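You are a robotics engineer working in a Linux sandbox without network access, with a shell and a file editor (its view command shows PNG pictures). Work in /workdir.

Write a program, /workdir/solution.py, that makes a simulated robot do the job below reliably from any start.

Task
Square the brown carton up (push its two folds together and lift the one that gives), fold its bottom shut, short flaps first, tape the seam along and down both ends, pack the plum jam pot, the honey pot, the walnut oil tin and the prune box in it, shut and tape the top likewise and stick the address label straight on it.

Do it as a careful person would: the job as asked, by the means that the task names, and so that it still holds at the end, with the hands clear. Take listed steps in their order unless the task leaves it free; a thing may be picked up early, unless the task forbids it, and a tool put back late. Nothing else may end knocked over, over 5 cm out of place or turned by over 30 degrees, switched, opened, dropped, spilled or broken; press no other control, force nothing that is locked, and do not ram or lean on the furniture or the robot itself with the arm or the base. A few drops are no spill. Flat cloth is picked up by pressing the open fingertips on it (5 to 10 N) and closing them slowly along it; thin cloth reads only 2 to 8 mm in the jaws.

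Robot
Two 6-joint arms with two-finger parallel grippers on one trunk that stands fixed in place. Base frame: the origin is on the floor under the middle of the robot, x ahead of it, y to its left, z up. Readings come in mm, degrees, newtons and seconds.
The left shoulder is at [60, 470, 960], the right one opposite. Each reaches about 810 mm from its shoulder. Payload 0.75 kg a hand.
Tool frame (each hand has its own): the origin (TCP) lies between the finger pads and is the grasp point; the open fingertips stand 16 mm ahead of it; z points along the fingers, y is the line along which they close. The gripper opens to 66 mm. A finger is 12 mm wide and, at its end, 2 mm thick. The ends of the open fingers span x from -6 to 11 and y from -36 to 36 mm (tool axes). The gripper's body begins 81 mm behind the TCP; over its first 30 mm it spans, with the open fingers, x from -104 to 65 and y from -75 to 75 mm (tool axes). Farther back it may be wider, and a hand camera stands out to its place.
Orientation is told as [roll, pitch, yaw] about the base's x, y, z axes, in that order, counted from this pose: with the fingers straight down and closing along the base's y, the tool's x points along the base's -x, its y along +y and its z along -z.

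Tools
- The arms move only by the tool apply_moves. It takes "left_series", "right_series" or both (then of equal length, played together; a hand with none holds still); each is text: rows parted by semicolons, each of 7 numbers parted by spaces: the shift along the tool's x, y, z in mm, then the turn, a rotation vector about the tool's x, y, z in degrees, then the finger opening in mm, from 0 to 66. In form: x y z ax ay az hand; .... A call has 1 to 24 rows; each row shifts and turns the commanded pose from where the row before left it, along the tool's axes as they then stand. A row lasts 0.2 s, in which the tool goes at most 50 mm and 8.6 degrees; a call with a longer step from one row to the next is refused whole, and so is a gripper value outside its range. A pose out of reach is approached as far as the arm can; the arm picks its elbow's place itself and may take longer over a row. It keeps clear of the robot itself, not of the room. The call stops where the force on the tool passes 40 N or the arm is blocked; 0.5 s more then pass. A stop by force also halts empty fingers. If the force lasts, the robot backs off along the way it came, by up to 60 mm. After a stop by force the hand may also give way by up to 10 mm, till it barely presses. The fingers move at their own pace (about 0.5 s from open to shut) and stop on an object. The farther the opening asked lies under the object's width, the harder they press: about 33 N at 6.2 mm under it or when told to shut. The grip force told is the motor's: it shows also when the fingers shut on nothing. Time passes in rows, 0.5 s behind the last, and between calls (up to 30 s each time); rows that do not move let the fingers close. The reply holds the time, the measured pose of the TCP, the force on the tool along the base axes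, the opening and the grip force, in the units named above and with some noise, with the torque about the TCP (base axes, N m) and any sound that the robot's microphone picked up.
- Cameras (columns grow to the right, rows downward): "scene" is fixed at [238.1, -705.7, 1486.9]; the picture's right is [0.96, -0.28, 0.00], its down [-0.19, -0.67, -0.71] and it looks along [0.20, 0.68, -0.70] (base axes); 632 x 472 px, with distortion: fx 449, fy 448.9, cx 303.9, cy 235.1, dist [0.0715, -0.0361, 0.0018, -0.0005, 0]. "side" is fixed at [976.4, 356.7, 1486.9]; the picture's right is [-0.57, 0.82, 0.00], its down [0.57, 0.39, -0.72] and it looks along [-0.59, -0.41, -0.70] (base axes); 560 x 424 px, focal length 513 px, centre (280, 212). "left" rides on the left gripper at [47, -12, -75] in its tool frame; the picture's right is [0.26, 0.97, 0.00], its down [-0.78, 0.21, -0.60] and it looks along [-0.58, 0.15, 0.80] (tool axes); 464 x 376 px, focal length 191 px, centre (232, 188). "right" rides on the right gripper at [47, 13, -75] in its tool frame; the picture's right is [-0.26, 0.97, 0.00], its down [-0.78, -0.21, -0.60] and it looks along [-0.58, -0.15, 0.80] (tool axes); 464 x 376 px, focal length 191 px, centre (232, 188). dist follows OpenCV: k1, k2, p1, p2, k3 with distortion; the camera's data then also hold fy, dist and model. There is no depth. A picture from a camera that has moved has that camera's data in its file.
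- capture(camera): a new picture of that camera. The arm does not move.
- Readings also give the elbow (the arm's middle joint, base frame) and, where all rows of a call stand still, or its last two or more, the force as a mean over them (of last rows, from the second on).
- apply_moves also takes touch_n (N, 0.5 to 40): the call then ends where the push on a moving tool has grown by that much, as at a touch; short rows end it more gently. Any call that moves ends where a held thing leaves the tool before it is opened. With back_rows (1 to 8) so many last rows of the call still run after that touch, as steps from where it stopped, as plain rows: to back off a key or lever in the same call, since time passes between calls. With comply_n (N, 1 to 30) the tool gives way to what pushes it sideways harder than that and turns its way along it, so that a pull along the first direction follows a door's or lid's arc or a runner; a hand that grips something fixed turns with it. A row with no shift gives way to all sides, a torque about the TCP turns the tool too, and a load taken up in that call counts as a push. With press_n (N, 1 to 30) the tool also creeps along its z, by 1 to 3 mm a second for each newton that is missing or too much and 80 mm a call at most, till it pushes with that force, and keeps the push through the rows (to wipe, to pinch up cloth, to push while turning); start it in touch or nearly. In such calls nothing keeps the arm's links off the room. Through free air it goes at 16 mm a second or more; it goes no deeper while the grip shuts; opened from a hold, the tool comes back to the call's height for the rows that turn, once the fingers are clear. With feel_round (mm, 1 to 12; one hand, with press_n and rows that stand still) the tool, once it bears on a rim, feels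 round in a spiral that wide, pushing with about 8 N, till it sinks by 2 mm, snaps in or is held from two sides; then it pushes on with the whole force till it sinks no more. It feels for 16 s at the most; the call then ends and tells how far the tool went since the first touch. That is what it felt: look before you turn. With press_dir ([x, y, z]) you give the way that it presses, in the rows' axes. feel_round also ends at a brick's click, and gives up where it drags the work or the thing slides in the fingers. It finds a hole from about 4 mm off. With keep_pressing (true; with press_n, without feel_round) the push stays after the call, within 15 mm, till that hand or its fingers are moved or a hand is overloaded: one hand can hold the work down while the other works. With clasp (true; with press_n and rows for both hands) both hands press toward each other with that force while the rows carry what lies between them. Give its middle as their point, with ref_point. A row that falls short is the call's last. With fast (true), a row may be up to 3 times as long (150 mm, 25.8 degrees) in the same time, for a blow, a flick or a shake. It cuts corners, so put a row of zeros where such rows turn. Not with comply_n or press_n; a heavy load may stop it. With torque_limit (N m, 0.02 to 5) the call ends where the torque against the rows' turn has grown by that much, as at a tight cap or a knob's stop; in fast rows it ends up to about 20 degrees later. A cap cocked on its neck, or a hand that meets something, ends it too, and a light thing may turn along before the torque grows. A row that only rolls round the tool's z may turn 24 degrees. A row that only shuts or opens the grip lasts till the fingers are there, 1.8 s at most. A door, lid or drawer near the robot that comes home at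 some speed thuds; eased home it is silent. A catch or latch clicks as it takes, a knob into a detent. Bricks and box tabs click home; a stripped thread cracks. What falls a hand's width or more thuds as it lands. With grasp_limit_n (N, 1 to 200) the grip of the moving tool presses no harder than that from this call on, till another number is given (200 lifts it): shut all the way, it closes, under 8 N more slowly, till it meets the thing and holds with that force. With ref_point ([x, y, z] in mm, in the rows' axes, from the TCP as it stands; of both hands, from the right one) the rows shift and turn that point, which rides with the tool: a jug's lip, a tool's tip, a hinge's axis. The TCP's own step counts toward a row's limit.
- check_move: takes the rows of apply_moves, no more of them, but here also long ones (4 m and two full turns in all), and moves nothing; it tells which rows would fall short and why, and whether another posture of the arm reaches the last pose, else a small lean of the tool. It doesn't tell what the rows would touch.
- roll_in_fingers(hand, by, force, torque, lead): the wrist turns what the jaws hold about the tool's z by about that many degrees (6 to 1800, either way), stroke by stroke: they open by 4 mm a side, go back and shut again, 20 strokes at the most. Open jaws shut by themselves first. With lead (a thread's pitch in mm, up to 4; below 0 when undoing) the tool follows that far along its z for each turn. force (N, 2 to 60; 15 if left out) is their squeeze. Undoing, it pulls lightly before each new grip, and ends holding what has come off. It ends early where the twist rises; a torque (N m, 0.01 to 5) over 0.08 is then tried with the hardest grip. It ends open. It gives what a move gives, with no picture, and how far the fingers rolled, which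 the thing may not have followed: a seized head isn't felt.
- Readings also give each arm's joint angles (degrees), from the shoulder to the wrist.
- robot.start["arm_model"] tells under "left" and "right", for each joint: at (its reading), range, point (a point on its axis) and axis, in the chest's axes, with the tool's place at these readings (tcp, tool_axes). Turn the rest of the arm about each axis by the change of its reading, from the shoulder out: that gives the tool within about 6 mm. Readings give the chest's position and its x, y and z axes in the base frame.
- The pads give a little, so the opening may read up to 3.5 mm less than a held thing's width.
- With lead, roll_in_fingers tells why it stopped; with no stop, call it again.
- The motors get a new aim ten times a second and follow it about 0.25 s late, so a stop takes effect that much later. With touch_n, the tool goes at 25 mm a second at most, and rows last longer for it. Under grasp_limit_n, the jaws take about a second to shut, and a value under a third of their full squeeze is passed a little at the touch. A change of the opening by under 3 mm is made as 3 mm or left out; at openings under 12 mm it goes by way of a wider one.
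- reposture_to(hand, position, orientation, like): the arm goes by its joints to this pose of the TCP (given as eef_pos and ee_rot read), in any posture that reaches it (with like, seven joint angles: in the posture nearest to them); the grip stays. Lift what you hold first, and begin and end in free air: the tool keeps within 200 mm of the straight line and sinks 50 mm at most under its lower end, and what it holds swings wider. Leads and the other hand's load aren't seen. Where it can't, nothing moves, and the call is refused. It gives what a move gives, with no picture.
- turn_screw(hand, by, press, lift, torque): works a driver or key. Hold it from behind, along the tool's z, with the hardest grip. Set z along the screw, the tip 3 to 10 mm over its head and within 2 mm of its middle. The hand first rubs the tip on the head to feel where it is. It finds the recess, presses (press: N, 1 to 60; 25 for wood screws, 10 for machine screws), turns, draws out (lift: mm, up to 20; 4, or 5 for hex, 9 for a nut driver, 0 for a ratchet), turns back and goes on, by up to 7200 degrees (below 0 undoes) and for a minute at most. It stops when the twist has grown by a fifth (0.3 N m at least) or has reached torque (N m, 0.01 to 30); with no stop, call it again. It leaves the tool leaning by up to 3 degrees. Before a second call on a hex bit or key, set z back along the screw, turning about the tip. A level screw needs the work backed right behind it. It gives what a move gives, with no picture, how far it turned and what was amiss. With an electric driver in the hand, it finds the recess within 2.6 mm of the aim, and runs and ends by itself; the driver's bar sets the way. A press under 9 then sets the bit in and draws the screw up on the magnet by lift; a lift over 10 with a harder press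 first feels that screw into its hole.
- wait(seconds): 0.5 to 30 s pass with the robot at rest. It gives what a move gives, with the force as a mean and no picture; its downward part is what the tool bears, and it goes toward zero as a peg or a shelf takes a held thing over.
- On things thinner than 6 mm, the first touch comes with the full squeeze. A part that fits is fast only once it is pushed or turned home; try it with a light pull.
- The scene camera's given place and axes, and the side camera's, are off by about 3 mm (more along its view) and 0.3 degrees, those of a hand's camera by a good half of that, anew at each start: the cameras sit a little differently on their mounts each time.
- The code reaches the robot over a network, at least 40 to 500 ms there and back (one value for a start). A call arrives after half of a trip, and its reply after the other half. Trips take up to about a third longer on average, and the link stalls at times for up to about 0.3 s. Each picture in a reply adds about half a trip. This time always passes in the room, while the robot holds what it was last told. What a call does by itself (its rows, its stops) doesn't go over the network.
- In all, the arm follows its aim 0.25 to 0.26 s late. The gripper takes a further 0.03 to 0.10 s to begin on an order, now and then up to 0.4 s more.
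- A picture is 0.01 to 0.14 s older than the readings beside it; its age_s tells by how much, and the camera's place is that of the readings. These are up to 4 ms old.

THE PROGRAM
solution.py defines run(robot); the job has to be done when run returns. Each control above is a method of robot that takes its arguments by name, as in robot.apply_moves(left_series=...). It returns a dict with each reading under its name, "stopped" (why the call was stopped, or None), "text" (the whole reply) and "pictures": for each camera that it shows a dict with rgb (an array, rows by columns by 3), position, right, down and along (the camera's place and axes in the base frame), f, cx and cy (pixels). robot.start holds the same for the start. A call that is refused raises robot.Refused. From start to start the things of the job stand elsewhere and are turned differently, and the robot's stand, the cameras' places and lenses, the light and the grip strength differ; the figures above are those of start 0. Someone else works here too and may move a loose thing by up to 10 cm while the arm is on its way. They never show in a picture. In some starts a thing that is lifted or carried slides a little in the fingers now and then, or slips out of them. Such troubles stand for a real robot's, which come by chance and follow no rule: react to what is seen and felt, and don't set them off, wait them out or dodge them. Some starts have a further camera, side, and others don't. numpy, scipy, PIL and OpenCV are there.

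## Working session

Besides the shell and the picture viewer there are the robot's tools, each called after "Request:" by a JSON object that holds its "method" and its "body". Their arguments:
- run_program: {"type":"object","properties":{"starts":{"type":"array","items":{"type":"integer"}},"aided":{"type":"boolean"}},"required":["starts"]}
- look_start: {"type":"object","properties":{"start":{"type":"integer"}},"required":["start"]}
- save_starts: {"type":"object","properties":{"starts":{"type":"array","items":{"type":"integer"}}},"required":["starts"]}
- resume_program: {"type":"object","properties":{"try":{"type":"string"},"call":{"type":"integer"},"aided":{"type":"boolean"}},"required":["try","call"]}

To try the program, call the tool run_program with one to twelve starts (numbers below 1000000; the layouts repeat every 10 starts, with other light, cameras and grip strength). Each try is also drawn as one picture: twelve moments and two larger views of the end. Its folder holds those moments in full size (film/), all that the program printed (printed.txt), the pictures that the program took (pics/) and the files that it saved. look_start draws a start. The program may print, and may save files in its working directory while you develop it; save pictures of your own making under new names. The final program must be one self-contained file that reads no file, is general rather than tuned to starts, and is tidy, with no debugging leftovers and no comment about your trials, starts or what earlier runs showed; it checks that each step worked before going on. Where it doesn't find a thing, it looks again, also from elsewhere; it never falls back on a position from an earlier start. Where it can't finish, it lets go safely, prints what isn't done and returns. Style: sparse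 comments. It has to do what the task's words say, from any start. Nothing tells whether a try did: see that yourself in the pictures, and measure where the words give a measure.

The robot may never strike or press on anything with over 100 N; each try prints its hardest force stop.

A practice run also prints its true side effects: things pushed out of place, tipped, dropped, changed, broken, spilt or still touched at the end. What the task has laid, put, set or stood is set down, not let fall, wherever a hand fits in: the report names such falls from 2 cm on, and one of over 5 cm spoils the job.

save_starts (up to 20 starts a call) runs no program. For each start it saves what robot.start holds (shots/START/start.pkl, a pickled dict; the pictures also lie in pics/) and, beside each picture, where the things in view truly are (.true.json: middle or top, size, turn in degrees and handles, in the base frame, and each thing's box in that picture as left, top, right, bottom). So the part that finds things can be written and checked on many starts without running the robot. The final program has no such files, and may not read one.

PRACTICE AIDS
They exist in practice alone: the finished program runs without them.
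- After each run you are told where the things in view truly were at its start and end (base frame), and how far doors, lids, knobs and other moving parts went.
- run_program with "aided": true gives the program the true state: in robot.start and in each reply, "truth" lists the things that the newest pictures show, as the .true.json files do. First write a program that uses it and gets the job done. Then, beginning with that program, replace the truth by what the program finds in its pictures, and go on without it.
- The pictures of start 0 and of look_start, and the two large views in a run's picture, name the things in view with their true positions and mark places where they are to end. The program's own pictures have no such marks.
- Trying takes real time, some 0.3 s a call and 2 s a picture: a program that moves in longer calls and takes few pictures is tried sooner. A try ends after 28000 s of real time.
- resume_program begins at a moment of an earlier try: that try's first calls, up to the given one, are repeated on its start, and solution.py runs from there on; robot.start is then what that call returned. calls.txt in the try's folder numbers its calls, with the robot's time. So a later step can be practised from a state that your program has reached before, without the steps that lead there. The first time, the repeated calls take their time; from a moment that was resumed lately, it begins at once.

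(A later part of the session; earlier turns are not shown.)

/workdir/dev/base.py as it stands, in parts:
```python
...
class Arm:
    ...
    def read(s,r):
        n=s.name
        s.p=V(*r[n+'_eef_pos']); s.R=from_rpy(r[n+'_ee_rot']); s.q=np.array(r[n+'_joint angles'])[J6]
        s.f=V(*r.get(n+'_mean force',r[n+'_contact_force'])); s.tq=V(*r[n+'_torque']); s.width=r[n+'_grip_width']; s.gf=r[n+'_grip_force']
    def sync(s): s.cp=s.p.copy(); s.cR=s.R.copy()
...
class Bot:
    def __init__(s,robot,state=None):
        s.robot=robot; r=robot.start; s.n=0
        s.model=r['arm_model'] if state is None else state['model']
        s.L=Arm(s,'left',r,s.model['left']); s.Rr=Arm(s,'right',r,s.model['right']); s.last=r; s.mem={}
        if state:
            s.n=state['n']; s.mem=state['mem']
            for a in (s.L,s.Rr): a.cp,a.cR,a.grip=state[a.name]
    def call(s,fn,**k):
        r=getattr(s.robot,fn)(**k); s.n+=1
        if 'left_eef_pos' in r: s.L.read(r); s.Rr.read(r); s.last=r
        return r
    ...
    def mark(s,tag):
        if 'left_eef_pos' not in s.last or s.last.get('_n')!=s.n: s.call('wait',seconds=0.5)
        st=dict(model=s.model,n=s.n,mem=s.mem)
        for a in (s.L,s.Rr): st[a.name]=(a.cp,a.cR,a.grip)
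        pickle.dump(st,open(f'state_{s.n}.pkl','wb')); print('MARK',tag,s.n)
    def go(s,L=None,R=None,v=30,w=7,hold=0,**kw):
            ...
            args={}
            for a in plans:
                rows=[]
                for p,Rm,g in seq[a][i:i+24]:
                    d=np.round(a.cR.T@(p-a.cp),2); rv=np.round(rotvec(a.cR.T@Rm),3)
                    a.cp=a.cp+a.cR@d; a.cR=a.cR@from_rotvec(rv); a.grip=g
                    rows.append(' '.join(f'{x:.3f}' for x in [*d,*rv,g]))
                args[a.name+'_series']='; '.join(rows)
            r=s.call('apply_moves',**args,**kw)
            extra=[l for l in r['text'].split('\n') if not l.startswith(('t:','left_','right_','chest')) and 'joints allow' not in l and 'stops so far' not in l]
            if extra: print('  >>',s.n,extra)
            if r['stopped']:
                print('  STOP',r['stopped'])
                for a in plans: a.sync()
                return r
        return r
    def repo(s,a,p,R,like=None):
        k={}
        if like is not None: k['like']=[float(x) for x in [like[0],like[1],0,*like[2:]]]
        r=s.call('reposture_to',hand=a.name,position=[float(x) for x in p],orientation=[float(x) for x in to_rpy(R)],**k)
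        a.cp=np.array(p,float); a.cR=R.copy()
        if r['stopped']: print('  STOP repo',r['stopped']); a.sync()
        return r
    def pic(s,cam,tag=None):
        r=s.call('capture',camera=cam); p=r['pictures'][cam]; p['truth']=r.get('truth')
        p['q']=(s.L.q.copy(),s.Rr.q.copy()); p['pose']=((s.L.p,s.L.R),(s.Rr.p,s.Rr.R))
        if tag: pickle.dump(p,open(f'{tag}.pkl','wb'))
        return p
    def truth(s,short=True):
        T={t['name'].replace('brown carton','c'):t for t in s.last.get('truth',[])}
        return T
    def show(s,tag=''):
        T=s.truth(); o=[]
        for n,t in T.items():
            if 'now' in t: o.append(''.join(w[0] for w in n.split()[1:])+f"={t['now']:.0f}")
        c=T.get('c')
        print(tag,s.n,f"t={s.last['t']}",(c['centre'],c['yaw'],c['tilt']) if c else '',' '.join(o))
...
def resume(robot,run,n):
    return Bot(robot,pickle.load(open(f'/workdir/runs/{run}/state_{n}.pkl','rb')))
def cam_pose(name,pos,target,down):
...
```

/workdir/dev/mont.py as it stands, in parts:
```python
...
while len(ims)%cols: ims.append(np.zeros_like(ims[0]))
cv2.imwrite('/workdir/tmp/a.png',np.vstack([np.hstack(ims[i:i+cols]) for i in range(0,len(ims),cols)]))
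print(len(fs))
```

```bash
cd /workdir; cat > src/a_geometry.py <<'E'
import itertools

import cv2
import numpy as np
from scipy import ndimage, sparse
from scipy.optimize import least_squares
from scipy.spatial.transform import Rotation

X, Y, Z = np.eye(3)
DOWN = np.diag([-1.0, 1.0, -1.0])


class Failure(Exception):
    """A step cannot be done."""


def vec(*values):
    return np.array(values, float)


def unit(v):
    return np.asarray(v, float) / np.linalg.norm(v, axis=-1, keepdims=True)


def norm(v):
    return np.linalg.norm(v, axis=-1)


def sind(angle):
    return np.sin(np.radians(angle))


def cosd(angle):
    return np.cos(np.radians(angle))


def atand(y, x):
    return np.degrees(np.arctan2(y, x))


def wrap(angle, period=360.0):
    return (angle + period / 2) % period - period / 2


def rot_x(angle):
    c, s = cosd(angle), sind(angle)
    return np.array([[1, 0, 0], [0, c, -s], [0, s, c]])


def rot_y(angle):
    c, s = cosd(angle), sind(angle)
    return np.array([[c, 0, s], [0, 1, 0], [-s, 0, c]])


def rot_z(angle):
    c, s = cosd(angle), sind(angle)
    return np.array([[c, -s, 0], [s, c, 0], [0, 0, 1]])


def from_rotvec(degrees):
    return cv2.Rodrigues(np.radians(np.asarray(degrees, float)))[0]


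def to_rotvec(matrix):
    return np.degrees(Rotation.from_matrix(matrix).as_rotvec())


def heading(azimuth, elevation=0.0):
    return vec(cosd(azimuth) * cosd(elevation), sind(azimuth) * cosd(elevation), sind(elevation))


def axes(z, x=None, y=None):
    """Rotation with the given z axis and its x (or y) axis as near as possible to the one given."""
    z = unit(z)
    y = unit(np.cross(z, x)) if y is None else unit(y - z * np.dot(y, z))
    return np.column_stack([np.cross(y, z), y, z])


class Pose:
    def __init__(self, p=(0, 0, 0), R=np.eye(3)):
        self.p, self.R = np.array(p, float), np.array(R, float)

    def __matmul__(self, other):
        if isinstance(other, Pose):
            return Pose(self.p + self.R @ other.p, self.R @ other.R)
        return np.asarray(other, float) @ self.R.T + self.p

    def __add__(self, shift):
        return Pose(self.p + shift, self.R)

    def __sub__(self, shift):
        return Pose(self.p - shift, self.R)

    @property
    def inv(self):
        return Pose(-self.R.T @ self.p, self.R.T)

    @property
    def yaw(self):
        return atand(self.R[1, 0], self.R[0, 0])

    def ahead(self, distance):
        return self + distance * self.R[:, 2]

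    def turned(self, rotvec, about):
        R = from_rotvec(rotvec)
        return Pose(about + R @ (self.p - about), R @ self.R)

    def toward(self, other, share):
        turn = to_rotvec(self.R.T @ other.R)
        return Pose(self.p + share * (other.p - self.p), self.R @ from_rotvec(share * turn))

    def gap(self, other):
        return norm(other.p - self.p), norm(to_rotvec(self.R.T @ other.R))

    @staticmethod
    def small(six):
        return Pose(six[:3], from_rotvec(six[3:]))

    @staticmethod
    def placing(local, point, R):
        """The pose with rotation R that brings its point `local` to `point`."""
        return Pose(point - R @ np.asarray(local, float), R)
E
cat > src/b_arm.py <<'E'
JOINTS = [0, 1, 3, 4, 5, 6]
TIP = vec(2.5, 0, 16)
OPEN = 66.0


class Arm:
    """Kinematics and state of one arm. Poses are true ones unless they are called nominal."""

    def __init__(self, name, model, chest):
        self.name = name
        points, joint_axes = np.array(model['point'])[JOINTS], np.array(model['axis'])[JOINTS]
        self.range = np.array(model['range'])[JOINTS]
        self.sign = np.sign(joint_axes[0, 2])
        self.shoulder = points[1] + chest
        at = np.array(model['at'])[JOINTS]
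        self.upper = (rot_z(self.sign * at[0]) @ rot_y(at[1])).T @ (points[2] - points[1]) * vec(1, 0, 1)
        self.fore = norm(points[4] - points[2])
        self.hand = norm(model['tcp'] - points[4])
        self.offsets, self.base, self.mount = np.zeros(6), Pose(), Pose()
        self.grip = OPEN

    def links(self, q):
        """Nominal elbow, wrist and tool pose."""
        swing = rot_z(self.sign * q[0])
        forearm = swing @ rot_y(q[1] + q[2])
        elbow = self.shoulder + swing @ rot_y(q[1]) @ self.upper
        wrist = elbow + self.fore * forearm[:, 2]
        R = forearm @ rot_z(self.sign * q[3]) @ rot_y(q[4]) @ rot_z(self.sign * q[5])
        return elbow, wrist, Pose(wrist + self.hand * R[:, 2], R)

    def nominal(self, q):
        return self.links(q)[2]

    def pose_at(self, q):
        return self.base @ self.nominal(q + self.offsets)

    def nominal_solutions(self, pose):
        w = pose.p - self.hand * pose.R[:, 2] - self.shoulder
        upper, reach = norm(self.upper), norm(w)
        cosine = (reach ** 2 - upper ** 2 - self.fore ** 2) / (2 * upper * self.fore)
        if abs(cosine) > 1:
            return []
        bend, crook = np.degrees(np.arccos(cosine)), atand(self.upper[0], self.upper[2])
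        swing = atand(w[1], w[0])
        q1 = atand(norm(w[:2]), w[2]) - atand(self.fore * sind(bend), upper + self.fore * cosine) - crook
        M = (rot_z(swing) @ rot_y(q1 + bend + crook)).T @ pose.R
        a, b, c = atand(M[1, 2], M[0, 2]), atand(norm(M[:2, 2]), M[2, 2]), atand(M[2, 1], -M[2, 0])
        s = self.sign
        return [vec(s * swing, q1, bend + crook, s * wrap(a + flip), -b if flip else b, s * wrap(c + flip))
                for flip in (0, 180)]

    def margin(self, q):
        """Degrees to the nearest joint limit or to the stretched elbow."""
        return min((q - self.range[:, 0]).min(), (self.range[:, 1] - q).min(), q[2] - 15)

    def solutions(self, pose):
        found = [wrap(q - self.offsets) for q in self.nominal_solutions(self.base.inv @ pose)]
        return [q for q in found if self.margin(q) > 1]

    def joints_for(self, pose, near):
        return min(self.solutions(pose), key=lambda q: norm(q - near), default=None)

    def track(self, poses, q):
        """Joints along closely spaced poses, or None where the arm cannot follow them."""
        path = []
        for pose in poses:
            following = self.joints_for(pose, q)
            if following is None or np.abs(following - q).max() > 50:
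                return None
            q = following
            path.append(q)
        return path

    def read(self, reply):
        get = lambda key: reply[f'{self.name}_{key}']
        R = Rotation.from_euler('xyz', get('ee_rot'), degrees=True).as_matrix() @ DOWN
        self.reading = Pose(get('eef_pos'), R)
        self.q = np.array(get('joint angles'))[JOINTS]
        self.pose = self.pose_at(self.q)
        self.force = np.array(reply.get(f'{self.name}_mean force', get('contact_force')))
        self.width = get('grip_width')

    def forget_aim(self):
        self.aim_q, self.aim_nominal = self.q.copy(), self.reading

    @property
    def aim(self):
        return self.pose_at(self.aim_q)

    def rows(self, path, grips):
        text = []
        for q, grip in zip(path, grips):
            step = self.aim_nominal.inv @ self.nominal(q)
            six = np.round(np.r_[step.p, to_rotvec(step.R)], 3)
            self.aim_q, self.aim_nominal, self.grip = q, self.aim_nominal @ Pose.small(six), grip
            text.append(' '.join(f'{value:.3f}' for value in (*six, grip)))
        return '; '.join(text)


class Body:
    """Both arms, with the motions that the job is made of."""

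    def __init__(self, robot):
        self.robot = robot
        start = robot.start
        chest = np.round(start['chest position'])
        self.arms = [Arm(name, start['arm_model'][name], chest) for name in ('left', 'right')]
        self.left, self.right = self.arms
        for arm in self.arms:
            arm.read(start)
            arm.forget_aim()

    def call(self, control, **arguments):
        try:
            reply = getattr(self.robot, control)(**arguments)
        except self.robot.Refused as refusal:
            raise Failure(f'{control} was refused: {refusal}')
        if 'left_eef_pos' in reply:
            for arm in self.arms:
                arm.read(reply)
        return reply

    def play(self, paths, grips=None, **options):
        """Runs joint paths {arm: [q, ...]} of equal length. Returns False if they were stopped."""
        grips = grips or {arm: [arm.grip] * len(path) for arm, path in paths.items()}
        count = len(next(iter(paths.values())))
        for first in range(0, count, 24):
            part = slice(first, first + 24)
            series = {f'{arm.name}_series': arm.rows(path[part], grips[arm][part]) for arm, path in paths.items()}
            reply = self.call('apply_moves', **series, **options)
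            if reply['stopped'] or 'out of reach' in reply['text']:
                for arm in paths:
                    arm.forget_aim()
                return False
        return True

    def follow(self, routes, speed=30.0, turn=6.0, rest=0, **options):
        """Straight moves through waypoints {arm: [pose or (pose, grip), ...]}, all arms in step."""
        routes = {arm: route if isinstance(route, list) else [route] for arm, route in routes.items()}
        paths, grips = {arm: [] for arm in routes}, {arm: [] for arm in routes}
        state = {arm: (arm.aim, arm.grip, arm.aim_q) for arm in routes}
        for goals in zip(*routes.values()):
            goals = {arm: goal if isinstance(goal, tuple) else (goal, state[arm][1]) for arm, goal in zip(routes, goals)}
            gaps = np.array([state[arm][0].gap(goal) for arm, (goal, _) in goals.items()]) / (speed, turn)
            steps = max(1, int(np.ceil(gaps.max() - 1e-3)))
            for arm, (goal, grip) in goals.items():
                start, _, q = state[arm]
                path = arm.track([start.toward(goal, k / steps) for k in range(1, steps + 1)], q)
                if path is None:
                    raise Failure(f'the {arm.name} hand cannot reach {np.round(goal.p)}')
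                paths[arm] += path
                grips[arm] += [grip] * steps
                state[arm] = (goal, grip, path[-1])
        for arm in routes:
            paths[arm] += paths[arm][-1:] * rest
            grips[arm] += grips[arm][-1:] * rest
        return self.play(paths, grips, **options)

    def move(self, arm, route, **options):
        return self.follow({arm: route}, **options)

    def set_grip(self, arm, width, **options):
        return self.play({arm: [arm.aim_q]}, {arm: [width]}, **options)

    def settle(self, goals, tolerance=1.2, tries=3):
        """Takes up what the soft joints leave between the hands and their goals."""
        for _ in range(tries):
            off = {arm: goal.p - arm.pose.p for arm, goal in goals.items() if norm(goal.p - arm.pose.p) > tolerance}
            if not off:
                return
            self.follow({arm: arm.aim + shift * min(1, 15 / norm(shift)) for arm, shift in off.items()}, rest=1)

    def swing(self, goals):
        """Moves by the joints to {arm: q}."""
        for arm, q in goals.items():
            if q[4] * arm.aim_q[4] < 0:
                self.reposture(arm, q)
        steps = 1
        while True:
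            paths = {arm: list(np.linspace(arm.aim_q, q, steps + 1)) for arm, q in goals.items()}
            gaps = [arm.nominal(a).gap(arm.nominal(b)) for arm, path in paths.items() for a, b in zip(path, path[1:])]
            excess = (np.array(gaps) / (45, 8)).max()
            if excess <= 1:
                return self.play({arm: path[1:] for arm, path in paths.items()})
            steps = int(steps * excess) + 1

    def reposture(self, arm, q):
        goal = arm.nominal(q)
        angles = Rotation.from_matrix(goal.R @ DOWN).as_euler('xyz', degrees=True)
        reply = self.call('reposture_to', hand=arm.name, position=goal.p.tolist(), orientation=angles.tolist(),
                          like=np.insert(q, 2, 0).tolist())
        arm.aim_q, arm.aim_nominal = q, goal
        if reply['stopped']:
            arm.forget_aim()
E
cat > tmp/t.py <<'E'
exec(open('src/a_geometry.py').read()); exec(open('src/b_arm.py').read())
import pickle
np.set_printoptions(precision=2,suppress=True)
for n in (0,3,7,14):
    s=pickle.load(open(f'shots/{n}/start.pkl','rb'))
    class R: start=s
    b=Body(R)
    for a in b.arms: print(s['chest position'],a.upper,a.fore,a.hand,a.pose.gap(a.reading),a.q,a.joints_for(a.reading,a.q)-a.q)
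print([k for k in s]); print(s['pictures']['left'].keys()); print(repr(s['pictures']['left']['right']),s['left_joint angles'],s['left_ee_rot'])
E
python tmp/t.py
```

```text
[0.1, -0.1, 959.9] [ 59.54   0.   300.  ] 300.04288026880425 199.72265770312592 (np.float64(0.5425153801101761), np.float64(0.05737371320295194)) [19.4  9.7 85.8  0.  85.3 19.3] [ 0.02  0.07 -0.   -0.02 -0.02  0.02]
[0.1, -0.1, 959.9] [ 59.49   0.   300.  ] 300.0704250671832 199.72773968580327 (np.float64(0.47313527515185827), np.float64(0.06390175920774915)) [ 61.6  24.2  54.4   0.1 102.3  61.2] [ 0.01  0.04  0.03 -0.05 -0.03  0.02]
[0.0, -0.1, 960.0] [ 59.53   0.   300.04] 300.0033999807336 199.8181423194601 (np.float64(0.07452534200237612), np.float64(0.0978006327277491)) [ 28.8  -2.2 100.4   0.1  82.6  28.7] [ 0.01 -0.02  0.02 -0.02 -0.05  0.09]
[0.0, -0.1, 960.0] [ 59.56  -0.   300.01] 299.9446115535333 199.7238844004392 (np.float64(0.6040692019685767), np.float64(0.03555096750360241)) [ 61.5  23.9  52.    0.  105.   61.2] [-0.04  0.05 -0.01 -0.04 -0.04 -0.05]
[0.0, 0.2, 960.2] [ 59.49   0.   300.03] 300.08572108649224 199.82882674929562 (np.float64(0.49623462435338483), np.float64(0.11245773670235557)) [41.9 12.9 87.4  0.  80.7 41.6] [-0.    0.02 -0.11 -0.06  0.07  0.1 ]
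[0.0, 0.2, 960.2] [ 59.55   0.   299.97] 299.9997999999334 199.7263628067161 (np.float64(0.4011211419654929), np.float64(0.1343031893354684)) [53.2 22.2 74.6  0.  84.1 52.8] [-0.01  0.    0.01 -0.08  0.02  0.1 ]
[-0.0, 0.1, 960.2] [ 59.58  -0.   300.01] 299.96884838262787 199.8128624488424 (np.float64(0.37355253170902103), np.float64(0.12984064581887725)) [ 32.4  -5.8 102.7  -0.1  83.8  32.2] [-0.04 -0.   -0.05  0.03 -0.02  0.06]
[-0.0, 0.1, 960.2] [ 59.52  -0.   300.04] 300.0479128405995 199.83105364282102 (np.float64(0.44361807790365215), np.float64(0.068775905618587)) [56.  35.9 47.6  0.  97.5 55.7] [ 0.05 -0.12  0.18 -0.04 -0.11  0.04]
['stopped', 'text', 't', 'left_eef_pos', 'left_ee_rot', 'left_contact_force', 'left_torque', 'left_grip_width', 'left_grip_force', 'left_joint angles', 'left_elbow', 'right_eef_pos', 'right_ee_rot', 'right_contact_force', 'right_torque', 'right_grip_width', 'right_grip_force', 'right_joint angles', 'right_elbow', 'chest position', 'chest axes', 'pictures', 'arm_model']
dict_keys(['position', 'right', 'down', 'along', 'f', 'cx', 'cy', 'age_s', 'rgb'])
array([-0.25,  0.97,  0.01]) [32.4, -5.8, 0.0, 102.7, -0.1, 83.8, 32.2] [0.4, 0.5, -0.1]
```

```bash
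cd /workdir; cat > src/c_camera.py <<'E'
class View:
    """A picture with its lens and place. The place of a hand's picture follows the arm's calibration."""

    def __init__(self, picture, arm=None):
        self.rgb, self.arm = np.ascontiguousarray(picture['rgb'][:, :, :3], np.uint8), arm
        self.lens = np.array([[picture['f'], 0, picture['cx']], [0, picture.get('fy', picture['f']), picture['cy']], [0, 0, 1]])
        self.dist = np.array(picture.get('dist', np.zeros(5)), float)
        self.told = Pose(picture['position'], axes(picture['along'], x=picture['right']))
        if arm:
            self.q, self.on_tool = arm.q.copy(), arm.reading.inv @ self.told
        self.locate()

    def locate(self):
        self.pose = self.arm.pose_at(self.q) @ self.arm.mount @ self.on_tool if self.arm else self.told

    def project(self, points):
        """Pixels of points; those behind the camera or far off its axis land outside the picture."""
        local = self.pose.inv @ points
        depth = local[..., 2]
        seen = depth > (0.3 if self.arm else 0.6) * norm(local)
        x, y = (local[..., k] / np.where(seen, depth, 1) for k in (0, 1))
        if self.dist.any():
            k1, k2, p1, p2, k3 = self.dist
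            r2 = x * x + y * y
            gain = 1 + r2 * (k1 + r2 * (k2 + r2 * k3))
            x, y = x * gain + 2 * p1 * x * y + p2 * (r2 + 2 * x * x), y * gain + p1 * (r2 + 2 * y * y) + 2 * p2 * x * y
        pixels = np.stack([x, y], -1) * self.lens.diagonal()[:2] + self.lens[:2, 2]
        return np.where(seen[..., None], pixels, -1000.0)

    def sample(self, image, points):
        """Values of a picture-sized image at a two-dimensional grid of points; zero outside."""
        pixels = self.project(points).astype(np.float32)
        return cv2.remap(image, pixels[..., 0], pixels[..., 1], cv2.INTER_LINEAR)


def finger_mask(views):
    """The pixels of a hand's camera that its own open fingers leave free."""
    dark = np.percentile([view.rgb.max(2) for view in views], 80, axis=0)
    dark = dark < 0.5 * np.percentile(dark, 80)
    return 1 - cv2.dilate(dark.astype(np.uint8), np.ones((7, 7)))


def features(view, free):
    """SIFT features of the picture as if it looked straight down: rays (camera axes), descriptors, angles."""
    focal, half = 240, 400
    down = lambda u, v: np.stack([(half - v) / focal, (half - u) / focal, -np.ones_like(u, float)], -1)
    points = view.pose.p + down(*np.meshgrid(np.arange(2 * half), np.arange(2 * half)))
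    grey = (255 * (cv2.cvtColor(view.rgb, cv2.COLOR_RGB2GRAY) / 255) ** 0.7).astype(np.uint8)
    mask = cv2.erode(view.sample(free, points), np.ones((7, 7)))
    keys, words = cv2.SIFT_create(1500, contrastThreshold=0.012).detectAndCompute(view.sample(grey, points), mask)
    if len(keys) < 2:
        return np.zeros((2, 3)) + Z, np.zeros((2, 128), np.float32), np.zeros(2)
    rays = unit(down(*(np.array([key.pt for key in keys]).T - 0.25)))
    return rays @ view.pose.R, np.sqrt(words / words.sum(1, keepdims=True)), np.array([key.angle for key in keys], np.float32)


def match_views(views, found):
    """Index pairs of views and the rays of the features that they share."""
    matches = []
    for i, j in itertools.combinations(range(len(views)), 2):
        (rays_i, words_i, angles_i), (rays_j, words_j, angles_j) = found[i], found[j]
        baseline = views[j].pose.p - views[i].pose.p
        if norm(baseline) < 30:
            continue
        likeness = words_i @ words_j.T
        likeness[np.abs(np.abs(angles_i[:, None] - angles_j) - 180) < 155] = 0
        rows, best = np.arange(len(rays_i)), likeness.argmax(1)
        top, mutual = likeness[rows, best], likeness.argmax(0)[best] == rows
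        likeness[rows, best] = 0
        normals = unit(np.cross(baseline, rays_i @ views[i].pose.R.T))
        off_plane = np.abs((normals * (rays_j[best] @ views[j].pose.R.T)).sum(1))
        good = mutual & (1 - top < 0.56 * (1 - likeness.max(1))) & (off_plane < 0.25)
        if good.sum() >= 6:
            matches.append(np.c_[np.tile([i, j], (good.sum(), 1)), rays_i[good], rays_j[best[good]]])
    if not matches:
        raise Failure('the hand cameras show nothing to calibrate the arms on')
    matches = np.vstack(matches)
    return matches[:, 0].astype(int), matches[:, 1].astype(int), matches[:, 2:5], matches[:, 5:]


class Calibration:
    """Joint offsets, arm bases and camera mounts from features that the hands' pictures share."""
    SPREAD = np.tile([1, 0.6, 0.6, 4, 4, 5, 4, 4, 4, 0.3, 0.3, 0.3, 1.5, 1.5, 1.5, 0.2, 0.2, 0.2], 2)

    def __init__(self, arms, views):
        self.arms, self.views = arms, views
        for arm in arms:
            arm.free = finger_mask([view for view in views if view.arm is arm])
        self.i, self.j, self.rays_i, self.rays_j = match_views(views, [features(view, view.arm.free) for view in views])

    def apply(self, values):
        for arm, own in zip(self.arms, values.reshape(2, 18)):
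            arm.offsets, arm.mount = own[:6], Pose.small(own[12:])
            arm.base = Pose(arm.shoulder) @ Pose.small(own[6:12]) @ Pose(-arm.shoulder)
        for view in self.views:
            view.locate()
        return np.array([view.pose.p for view in self.views]), np.array([view.pose.R for view in self.views])

    def rays(self, values):
        places, turns = self.apply(values)
        a, b = np.einsum('nij,nj->ni', turns[self.i], self.rays_i), np.einsum('nij,nj->ni', turns[self.j], self.rays_j)
        return places[self.i], places[self.j] - places[self.i], a, b

    def errors(self, values):
        _, baseline, a, b = self.rays(values)
        return (baseline * np.cross(a, b)).sum(1) / np.hypot(norm(np.cross(baseline, a)), norm(np.cross(baseline, b)))

    def solve(self):
        values = np.zeros(36)
        for scale in (0.08, 0.05, 0.03, 0.02, 0.012, 0.008, 0.005, 0.003, 0.002, 0.002, 0.002, 0.002):
            errors = self.errors(values)
            slopes = np.column_stack([(self.errors(values + 0.01 * step) - errors) / 0.01 for step in np.eye(36)])
            weights = 1 / (1 + (errors / scale) ** 2) ** 2 / max(2 * scale, 0.004) ** 2
            normal = (slopes.T * weights) @ slopes + np.diag(self.SPREAD ** -2.0)
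            values = values - np.linalg.solve(normal, (slopes.T * weights) @ errors + values / self.SPREAD ** 2)
        self.values, self.good = values, np.abs(self.errors(values)) < 0.003
        self.covariance = np.linalg.inv(normal)
        return self.good.mean()

    def points(self):
        place, baseline, a, b = self.rays(self.values)
        normal = np.cross(a, b)
        depth = (np.cross(baseline, b) * normal).sum(1) / (normal * normal).sum(1)
        return (place + a * depth[:, None])[self.good & (depth > 0) & (norm(normal) > 0.15)]
E
cat > dev/load.py <<'E'
import glob as _g
for _f in sorted(_g.glob('/workdir/src/*.py')): exec(compile(open(_f).read(),_f,'exec'))
import pickle,os,json,time
np.set_printoptions(precision=1,suppress=True,linewidth=200)
def fake_body(n):
    class R: start=pickle.load(open(f'/workdir/shots/{n}/start.pkl','rb'))
    return Body(R)
E
cat > tmp/t.py <<'E'
exec(open('/workdir/dev/load.py').read())
import sys
n=int(sys.argv[1]); b=fake_body(n); np.set_printoptions(precision=2)
def views(idx):
    out=[]
    for h,a in enumerate(b.arms):
        a.offsets,a.base,a.mount=np.zeros(6),Pose(),Pose()
        for i in idx:
            p=pickle.load(open(f'runs/012_start{n}/p_{a.name}{i}.pkl','rb')); a.q=p['q'][h]; a.reading=Pose(*p['pose'][h]); out.append(View(p,a))
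    return out
res=[]
for idx in (range(30),range(0,10),range(10,20),range(20,30)):
    t=time.time(); c=Calibration(b.arms,views(idx)); t1=time.time(); g=c.solve(); P=c.points(); k=(np.abs(P[:,2]-742)<10)&(P[:,0]<640)&(P[:,0]>300)
    pl=np.linalg.lstsq(np.c_[P[k,:2]-[450,0],np.ones(k.sum())],P[k,2],rcond=None)[0]
    print(len(c.i),g,'t',t1-t,time.time()-t1,'plane',np.degrees(pl[:2]),np.median(P[k,2]),np.histogram(P[k,2],range(732,754))[0]); print(c.values.reshape(2,18))
    res.append(c.values)
    if len(res)==1: pickle.dump(c.values,open(f'dev/cal{n}.pkl','wb'))
    T=[Pose(vec(x,y,800),axes(heading(az,el),x=X)) for x in (350,450) for y in (-50,50) for az,el in((0,-90),(90,-45),(-90,-45),(0,-45))]
    E=[]
    for a in b.arms:
        for t in T:
            c.apply(res[-1]); s=a.solutions(t)
            if s: c.apply(res[0]); E.append(a.pose_at(s[0]).p-t.p)
    E=np.array(E); print('err mean',E.mean(0),'sd',E.std(0))
E
python tmp/t.py 3 > tmp/o3 & python tmp/t.py 14; wait; cat tmp/o3
```

```text
34189 0.5890783585363714 t 35.092135429382324 8.451965808868408 plane [ 0.09 -0.55] 745.5753543964197 [ 28  29  38  47  68  97 142 200 269 246 268 229 177 160 124 174 187 316 553 503   0]
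[[ 0.36  0.31  0.04 -1.35 -2.22 -6.57  0.15 -0.73  0.87  0.12 -0.17 -0.03 -1.6  -0.69  1.86 -0.05 -0.23  0.01]
 [ 0.5  -0.06 -0.18 -1.79 -2.35 -0.64 -0.15  0.73 -0.86 -0.2   0.17  0.05  0.99  0.83 -0.07  0.05 -0.06 -0.  ]]
err mean [ 0.  0. -0.] sd [0. 0. 0.]
3168 0.5650252525252525 t 6.296176195144653 1.68538498878479 plane [-0.18 -0.71] 745.1895179707968 [ 3  4  9  7 17 47 35 43 25 23 16 12 19 24 29 23 48 78 44 20  0]
[[ 0.38  0.23  0.39 -1.33 -2.51 -6.45  0.16  0.42  0.4   0.03 -0.06 -0.03 -1.61 -1.18  2.12 -0.01 -0.25  0.01]
 [ 0.55  0.42 -0.19 -1.61 -2.56 -0.75 -0.16 -0.42 -0.4  -0.06  0.06  0.05  0.92  0.33  0.51  0.06 -0.02 -0.  ]]
err mean [ 1.   -0.27  2.05] sd [0.51 1.32 0.53]
3723 0.5868922911630405 t 7.4115777015686035 0.8626863956451416 plane [-0.18 -0.5 ] 746.2496940569818 [ 1  1  5  6  5  8 11 12 11 27 19 15 16 17 16  9 14 32 34 54  0]
[[ 0.21  0.09  0.02 -1.32 -2.09 -6.68  0.34 -0.77  0.26  0.16 -0.12 -0.02 -1.68 -0.67  1.42 -0.05 -0.21  0.01]
 [ 0.56  0.1  -0.33 -1.86 -2.42 -0.59 -0.34  0.77 -0.26 -0.18  0.12  0.05  0.63  0.96 -0.54  0.05 -0.05 -0.  ]]
err mean [-0.71 -0.72 -0.67] sd [0.9  0.24 0.38]
3741 0.5939588345362202 t 4.466278314590454 0.639070987701416 plane [ 0.09 -0.44] 744.7745686143815 [ 2  0  6  5 11 10 15 15 24 20 29 21 26 16 22 16 19 18 34 40  0]
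[[ 0.46  0.18  0.1  -1.44 -2.19 -6.45  0.04 -1.14  0.2   0.05 -0.09 -0.04 -1.69 -0.83  1.77 -0.06 -0.22  0.01]
 [ 0.5   0.01 -0.04 -1.85 -2.32 -0.71 -0.04  1.14 -0.2  -0.07  0.09  0.05  0.02  0.61  0.34  0.09 -0.01 -0.  ]]
err mean [ 0.63  0.65 -0.53] sd [0.52 0.53 0.23]
31145 0.5399903676352544 t 29.95143413543701 6.365430593490601 plane [-0.1  -0.44] 745.546943982175 [ 20  35  37  58  80 106 176 170 203 180 171 157 137 135 134 174 190 244 359 439   0]
[[-0.41  0.18  0.03  3.34 -2.63  0.22 -0.16  0.77 -0.3   0.   -0.15  0.04  0.36 -0.35 -0.4   0.13 -0.12 -0.  ]
 [-0.56 -0.12  0.23 -0.27  0.67 -1.87  0.16 -0.77  0.3   0.02  0.15 -0.05 -0.57 -0.52 -0.36 -0.04 -0.32 -0.  ]]
err mean [ 0. -0.  0.] sd [0. 0. 0.]
3118 0.5105837075048107 t 5.641557216644287 1.055351734161377 plane [-0.52 -0.7 ] 745.0212387113871 [ 3  4  4  4 21 36 35 16 16  4 15 21 17 16 19 16 26 35 47 39  0]
[[-0.32 -0.06  0.25  3.26 -2.79  0.25 -0.29  1.4  -0.56  0.04  0.01  0.03  0.14 -0.04 -0.37  0.15 -0.07 -0.  ]
 [-0.62 -0.03  0.26 -0.1   0.76 -1.85  0.29 -1.4   0.56  0.01 -0.01 -0.06 -1.3  -0.3  -0.63  0.01 -0.18 -0.  ]]
err mean [0.42 0.55 0.15] sd [1.03 0.92 0.28]
3130 0.5546325878594249 t 6.278290033340454 2.052924394607544 plane [-0.1  -0.49] 746.9656959619763 [ 2  7  6  6  3 10 13 12  8  8 13 11 10 13 18 16 27 35 37 21  0]
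[[-0.49  0.49 -0.04  3.3  -2.75  0.17 -0.1   0.22  0.69 -0.14 -0.09  0.04  0.07 -0.53 -0.28  0.09 -0.13 -0.  ]
 [-0.59  0.06  0.23 -0.32  0.63 -1.84  0.1  -0.22 -0.69  0.08  0.09 -0.05 -1.46 -0.74 -0.83 -0.06 -0.25 -0.  ]]
err mean [-0.31  0.07  1.47] sd [0.23 0.26 0.57]
3334 0.5560887822435513 t 5.8840861320495605 1.8923606872558594 plane [-0.13 -0.44] 746.5386464336613 [ 2  1  5 10  8  8 19 17 15 21 21 17 18 18 25 21 23 33 53 52  0]
[[-0.43 -0.04  0.17  3.34 -2.52  0.27 -0.11  0.58 -1.01 -0.04 -0.06  0.04  0.19 -0.01 -0.11  0.16 -0.02 -0.  ]
 [-0.54  0.1   0.2  -0.26  0.67 -1.97  0.11 -0.58  1.01  0.13  0.06 -0.05 -1.01 -0.35 -0.21  0.01 -0.23 -0.  ]]
err mean [ 0.23 -0.17 -0.35] sd [0.18 0.15 0.3 ]
```

```bash
cd /workdir; cat >> dev/load.py <<'E'
def set_cal(arms,values):
    for arm,own in zip(arms,values.reshape(2,18)):
        arm.offsets, arm.mount = own[:6], Pose.small(own[12:]); arm.base = Pose(arm.shoulder) @ Pose.small(own[6:12]) @ Pose(-arm.shoulder); arm.pose=arm.pose_at(arm.q)
def ortho(v,z,x0,x1,y0,y1,s,grid=50):
    xs=np.arange(x1,x0,-1/s); ys=np.arange(y1,y0,-1/s)
    P=np.stack([*np.meshgrid(xs,ys,indexing='ij'),np.full((len(xs),len(ys)),z)],-1); uv=v.project(P).astype(np.float32)
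    im=cv2.remap(v.rgb[:,:,::-1].copy(),uv[...,0],uv[...,1],cv2.INTER_CUBIC)
    if grid:
        for x in range(int(np.ceil(x0/grid)*grid),int(x1),grid):
            cv2.line(im,(0,int((x1-x)*s)),(im.shape[1],int((x1-x)*s)),(255,255,0),1); cv2.putText(im,str(x),(2,int((x1-x)*s)-2),0,0.4,(255,255,255))
        for y in range(int(np.ceil(y0/grid)*grid),int(y1),grid):
            cv2.line(im,(int((y1-y)*s),0),(int((y1-y)*s),im.shape[0]),(255,255,0),1); cv2.putText(im,str(y),(int((y1-y)*s)+2,12),0,0.4,(255,255,255))
    return im
def tile(ims,cols,path='/workdir/tmp/a.png',scale=1):
    h=max(i.shape[0] for i in ims); w=max(i.shape[1] for i in ims)
    ims=[cv2.copyMakeBorder(i,0,h-i.shape[0],0,w-i.shape[1],0) for i in ims]; ims+=[np.zeros_like(ims[0])]*(-len(ims)%cols)
    im=np.vstack([np.hstack(ims[i:i+cols]) for i in range(0,len(ims),cols)])
    cv2.imwrite(path,cv2.resize(im,None,fx=scale,fy=scale,interpolation=cv2.INTER_AREA if scale<1 else cv2.INTER_CUBIC))
def load_view(path):
    d=pickle.load(open(path,'rb')); v=View.__new__(View); v.__dict__.update(d); v.pose=Pose(*d['pose']); v.arm=d['arm']; return v
class DevMixin:
    """call counting, marks, truth, saved views"""
    n=0; truth={}
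    def call(s,control,**k):
        r=super().call(control,**k); s.n+=1; s.last=r; s.last_control=control
        if r.get('truth'): s.truth={t['name'].replace('brown carton','c'):t for t in r['truth']}
        if control!='capture':
            extra=[l for l in r['text'].split('\n') if l.strip() and not l.startswith(('t:','left_','right_','chest')) and 'joints allow' not in l and 'stops so far' not in l]
            if extra or r.get('stopped'): print('  >>',s.n,r.get('stopped'),[e[:150] for e in extra])
        return r
    def mark(s,tag=''):
        if s.last_control=='capture': s.call('wait',seconds=0.5)
        def flat(o):
            if isinstance(o,Pose): return ('#P',o.p,o.R)
            if isinstance(o,Arm): return ('#A',o.name)
            if isinstance(o,dict): return {flat(k):flat(v) for k,v in o.items()}
            if isinstance(o,list): return [flat(v) for v in o]
            if type(o).__name__ in globals() and hasattr(o,'__dict__') and not isinstance(o,type): return ('#O',type(o).__name__,flat(o.__dict__))
            if isinstance(o,tuple): return ('#T',[flat(v) for v in o])
            return o
        st=flat({k:v for k,v in s.__dict__.items() if k not in('robot','last','arms','left','right')}); arms=[flat(a.__dict__) for a in s.arms]
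        pickle.dump((st,arms),open(f'state_{s.n}.pkl','wb')); print('MARK',tag,s.n)
    @classmethod
    def resume(cls,robot,run,n):
        s=cls.__new__(cls); st,arms=pickle.load(open(f'/workdir/runs/{run}/state_{n}.pkl','rb'))
        s.arms=[Arm.__new__(Arm),Arm.__new__(Arm)]; s.left,s.right=s.arms
        def un(o):
            if isinstance(o,tuple):
                if o[0]=='#P': return Pose(o[1],o[2])
                if o[0]=='#A': return s.arms[o[1]=='right']
                if o[0]=='#T': return tuple(un(v) for v in o[1])
                if o[0]=='#O': x=globals()[o[1]].__new__(globals()[o[1]]); x.__dict__.update(un(o[2])); return x
            if isinstance(o,dict): return {un(k):un(v) for k,v in o.items()}
            if isinstance(o,list): return [un(v) for v in o]
            return o
        for a,d in zip(s.arms,arms): a.__dict__.update(un(d))
        s.__dict__.update(un(st)); s.robot=robot
        if robot is not None: s.last=robot.start
        return s
    def pic(s,cam,tag=None):
        name=cam if isinstance(cam,str) else cam.name
        v=View(s.call('capture',camera=name)['pictures'][name],{'left':s.left,'right':s.right}.get(name))
        s.keep(v,tag); return v
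    def keep(s,v,tag=None):
        pickle.dump(dict(rgb=v.rgb,lens=v.lens,dist=v.dist,pose=(v.pose.p,v.pose.R),arm=v.arm and v.arm.name,truth=s.truth,tools=[(a.pose.p,a.pose.R,a.width) for a in s.arms]),open(f'v{s.n:04d}{"_"+tag if tag else ""}.pkl','wb'))
    def show(s,tag='',*names):
        o=[''.join(w[0] for w in n.split()[1:])+f"={t['now']:.0f}" for n,t in s.truth.items() if 'now' in t]
        c=s.truth.get('c'); print(tag,s.n,(c['centre'],c['yaw'],c['tilt']) if c else '',' '.join(o),*[(t['centre'],t['yaw'],t['tilt']) for n,t in s.truth.items() if any(k in n for k in names)])
    def st(s,a,tag=''): print(' ',tag,a.name[0],a.pose.p,'e',a.pose.p-a.aim.p,'de',to_rotvec(a.pose.R@a.aim.R.T),'f',a.force,'w',a.width,'q',a.q.round().astype(int))
    def goto(s,a,pose,flip=False):
        q=[q for q in a.solutions(pose) if (q[4]<0)==flip]
        if not q: raise Failure(f'no posture {pose.p}')
        s.swing({a:q[0]})
class Dev(DevMixin,Body):
    @classmethod
    def fresh(cls,robot,n):
        s=cls(robot); set_cal(s.arms,pickle.load(open(f'/workdir/dev/cal{n}.pkl','rb'))); return s
def tip(p,R): return Pose.placing(TIP,np.asarray(p,float),R)
E
cat > tmp/t.py <<'E'
exec(open('/workdir/dev/load.py').read())
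for n in (3,):
    b=fake_body(n); set_cal(b.arms,pickle.load(open(f'dev/cal{n}.pkl','rb'))); a=b.left; V=[]
    for i in range(30):
        p=pickle.load(open(f'runs/012_start{n}/p_left{i}.pkl','rb')); a.q=p['q'][0]; a.reading=Pose(*p['pose'][0]); v=View(p,a); V.append(v)
    fr=finger_mask(V); G=np.array([[[630,85,770],[690,185,800],[660,305,770],[640,185,770]]])
    V=[v for v in V if v.sample(fr,G).all()]; V.sort(key=lambda v:norm(v.pose.p-G[0,1]))
    for v in V[:6]: print(v.pose.p)
    tile([ortho(v,795,570,780,40,390,1.8) for v in V[:6]],3)
E
python tmp/t.py; cat dev/mont.py
```

```text
[ 525.7  343.3 1060.4]
[ 445.7  303.1 1034.4]
[ 441.6  170.  1078.2]
[ 439.9  290.9 1073.9]
[ 410.1  308.  1062. ]
[ 330.7  274.4 1016.3]
import sys,glob,cv2,numpy as np,os
# mont.py run cols scale [filters]
run=glob.glob(f'/workdir/runs/{sys.argv[1]}*')[0]; cols=int(sys.argv[2]); sc=float(sys.argv[3]); flt=sys.argv[4:]
fs=[f for f in sorted(glob.glob(run+'/pics/*.png'),key=lambda f:int(os.path.basename(f).split('_')[0])) if not os.path.basename(f).startswith('000')]
crop=None; rng=None
for a in list(flt):
    if a.startswith('crop='): crop=[int(x) for x in a[5:].split(',')]; flt.remove(a)
    if a.startswith('n='): rng=[int(x) for x in a[2:].split('-')]; flt.remove(a)
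if flt: fs=[f for f in fs if any(k in os.path.basename(f) for k in flt)]
if rng: fs=[f for f in fs if rng[0]<=int(os.path.basename(f).split('_')[0])<=rng[1]]
ims=[]
for f in fs:
    i=cv2.imread(f)
    if crop: i=i[crop[1]:crop[3],crop[0]:crop[2]]
    i=cv2.resize(i,None,fx=sc,fy=sc,interpolation=cv2.INTER_CUBIC if sc>1 else cv2.INTER_AREA)
    cv2.putText(i,os.path.basename(f)[:-4],(4,16),0,0.5,(0,255,255),1); ims.append(i)
h=max(i.shape[0] for i in ims); w=max(i.shape[1] for i in ims)
ims=[cv2.copyMakeBorder(i,0,h-i.shape[0],0,w-i.shape[1],0) for i in ims]
while len(ims)%cols: ims.append(np.zeros_like(ims[0]))
cv2.imwrite('/workdir/tmp/a.png',np.vstack([np.hstack(ims[i:i+cols]) for i in range(0,len(ims),cols)]))
print(len(fs))
```

View /workdir/tmp/a.png

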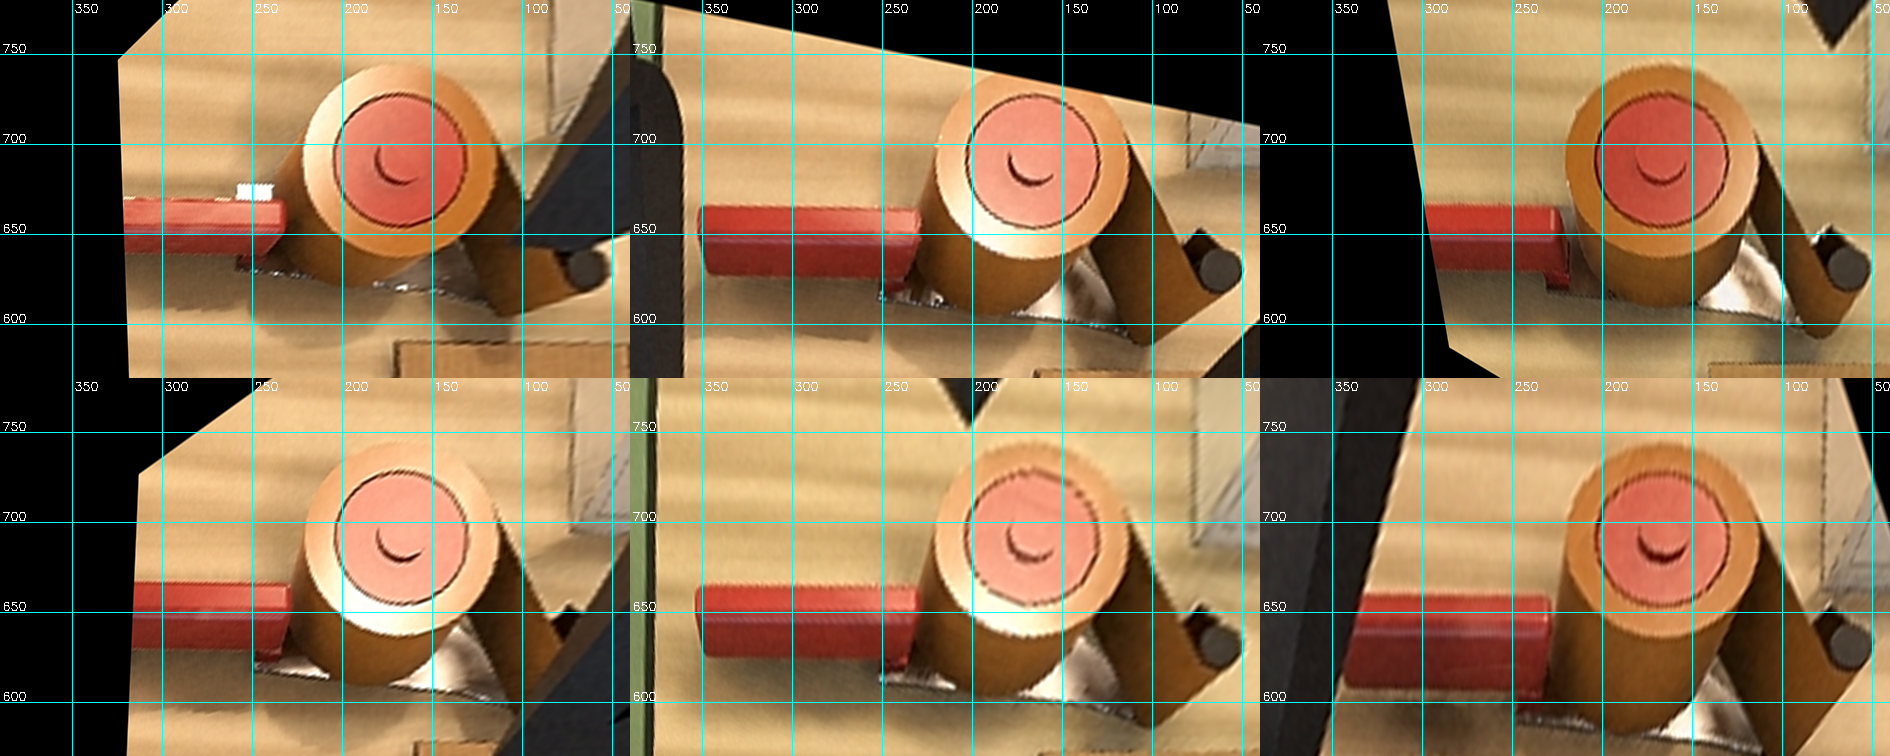

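```bash
cd /workdir; cat >> dev/load.py <<'E'
def cam_aim(a,pos,target,down):
    cam=Pose(vec(47,-12,-75),axes(vec(-.58,.15,.8),x=vec(.26,.97,0))) if a.name=='left' else Pose(vec(47,13,-75),axes(vec(-.58,-.15,.8),x=vec(-.26,.97,0)))
    return Pose(pos,axes(np.asarray(target,float)-pos,y=np.asarray(down,float)))@cam.inv
E
cat > solution.py <<'E'
exec(open('/workdir/dev/load.py').read())
def run(robot):
    b=Dev.fresh(robot,3); L=b.left; R=b.right
    b.goto(R,Pose((300,-400,1050),DOWN))
    T=vec(635,65,775)
    for z,x,d in ((heading(-30,-60),Z,75),(heading(-80,-50),Z,70),(heading(-10,-45),Z,70),(heading(-45,-72),-X,60),(heading(-45,-72),-Y,60)):
        P=tip(T-d*z,axes(z,x=x))
        try:
            b.goto(L,P+40*Z); b.move(L,P); b.pic(L); b.move(L,P+60*Z)
        except Failure as e: print(e)
    P=Pose((659,245,765),axes(-Z,y=X))
    print(L.solutions(P),L.solutions(Pose(P.p,axes(-Z,y=-X))))
    b.mark()
E
cat > tmp/t.py <<'E'
exec(open('/workdir/dev/load.py').read())
b=fake_body(3); L=b.left
for y in (168,200,230,260,300):
  for x in (659,691):
    print(x,y,[ (el,len(L.solutions(Pose((x,y,765),axes(heading(-20,el),y=X))))) for el in (-90,-80,-70,-60)])
E
python tmp/t.py
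```

```text
659 168 [(-90, 0), (-80, 0), (-70, 0), (-60, 2)]
691 168 [(-90, 0), (-80, 0), (-70, 0), (-60, 0)]
659 200 [(-90, 0), (-80, 0), (-70, 1), (-60, 1)]
691 200 [(-90, 0), (-80, 0), (-70, 0), (-60, 1)]
659 230 [(-90, 0), (-80, 0), (-70, 1), (-60, 1)]
691 230 [(-90, 0), (-80, 0), (-70, 0), (-60, 1)]
659 260 [(-90, 0), (-80, 0), (-70, 1), (-60, 1)]
691 260 [(-90, 0), (-80, 0), (-70, 0), (-60, 1)]
659 300 [(-90, 0), (-80, 1), (-70, 1), (-60, 1)]
691 300 [(-90, 0), (-80, 0), (-70, 1), (-60, 1)]
```

Request:
{"method": "run_program", "body": {"starts": [3], "aided": true}}

```text
start 3: the program ran to its end; ended at 34 s after 16 calls; force stops 0; side effects: none; picture: runs/013_start3/film.png
truly, at the start (base frame, mm): brown carton middle [473.0, 35.0, 742.0], turned -90.0 degrees; plum jam pot middle [407.0, 255.0, 771.0], turned -152.0 degrees; brown carton inside top [428.0, 35.0, 818.0], turned -90.0 degrees; honey pot middle [384.0, 364.0, 771.0], turned 133.0 degrees; walnut oil tin middle [505.0, 248.0, 770.0], turned 145.0 degrees; prune box middle [498.0, 345.0, 760.0], turned 54.0 degrees; address label middle [410.0, -340.0, 815.0], turned -90.0 degrees; brown carton back bottom flap middle [384.0, -115.0, 751.0], turned to 0.0 degrees (shut 90.0, open 0.0); brown carton left bottom flap middle [388.0, 70.0, 748.0], turned to 0.0 degrees (shut 90.0, open 0.0); brown carton right bottom flap middle [388.0, -150.0, 744.0], turned to -0.0 degrees (shut 90.0, open 0.0); brown carton front bottom flap middle [384.0, 35.0, 742.0], turned to 0.0 degrees (shut 90.0, open 0.0); brown carton left wall middle [473.0, 70.0, 748.0], turned to 2.0 degrees (shut 90.0, open 0.0); brown carton back wall middle [473.0, -115.0, 751.0], turned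 to 178.0 degrees (shut 90.0, open 0.0); brown carton right wall middle [473.0, -150.0, 744.0], turned to 2.0 degrees (shut 90.0, open 0.0); brown carton left top flap middle [558.0, 70.0, 748.0], turned to 0.0 degrees (shut 90.0, open 0.0); red tape gun middle [677.0, 211.0, 769.0], turned -90.0 degrees
truly, at the end (base frame, mm): plum jam pot middle [407.0, 255.0, 771.0], turned -152.0 degrees; brown carton inside top [428.0, 35.0, 818.0], turned -90.0 degrees; honey pot middle [384.0, 364.0, 771.0], turned 133.0 degrees; walnut oil tin middle [505.0, 248.0, 770.0], turned 145.0 degrees; prune box middle [498.0, 345.0, 760.0], turned 54.0 degrees; address label middle [410.0, -340.0, 815.0], turned -90.0 degrees; brown carton left top flap middle [558.0, 70.0, 748.0], turned to 0.0 degrees (shut 90.0, open 0.0); brown carton front top flap middle [562.0, 35.0, 742.0], turned to 0.0 degrees (shut 90.0, open 0.0); brown carton left wall middle [473.0, 70.0, 748.0], turned to 2.0 degrees (shut 90.0, open 0.0); red tape gun middle [677.0, 211.0, 769.0], turned -90.0 degrees; brown carton left bottom flap middle [388.0, 70.0, 748.0], turned to 0.0 degrees (shut 90.0, open 0.0); brown carton front bottom flap middle [384.0, 35.0, 742.0], turned to 0.0 degrees (shut 90.0, open 0.0); brown carton back top flap middle [562.0, -115.0, 751.0], turned to 0.0 degrees (shut 90.0, open 0.0); brown carton back wall middle [473.0, -115.0, 751.0], turned to 178.0 degrees (shut 90.0, open 0.0); brown carton back bottom flap middle [384.0, -115.0, 751.0], turned to 0.0 degrees (shut 90.0, open 0.0); label feeder middle [436.0, -340.0, 777.0], turned -90.0 degrees
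truly, parts that move: brown carton back bottom flap turns from 90 (shut) to 0 (open) degrees: 0 at the start, 0 to 0 on the way, 0 at the end; brown carton left bottom flap turns from 90 (shut) to 0 (open) degrees: 0 at the start, 0 to 0 on the way, 0 at the end; brown carton right bottom flap turns from 90 (shut) to 0 (open) degrees: -0 at the start, -0 to -0 on the way, -0 at the end; brown carton front bottom flap turns from 90 (shut) to 0 (open) degrees: 0 at the start, 0 to 0 on the way, 0 at the end; brown carton left wall turns from 90 (shut) to 0 (open) degrees: 2 at the start, 2 to 2 on the way, 2 at the end; brown carton back wall turns from 90 (shut) to 0 (open) degrees: 178 at the start, 178 to 178 on the way, 178 at the end; brown carton right wall turns from 90 (shut) to 0 (open) degrees: 2 at the start, 2 to 2 on the way, 2 at the end; brown carton left top flap turns from 90 (shut) to 0 (open) degrees: 0 at the start, 0 to 0 on the way, 0 at the end
no posture [620.8  81.7 887.8]
no posture [618.5  84.  886.7]
[] []
MARK  16
```

```bash
cd /workdir; python dev/mont.py 013 3 1.35
```

```text
3
```

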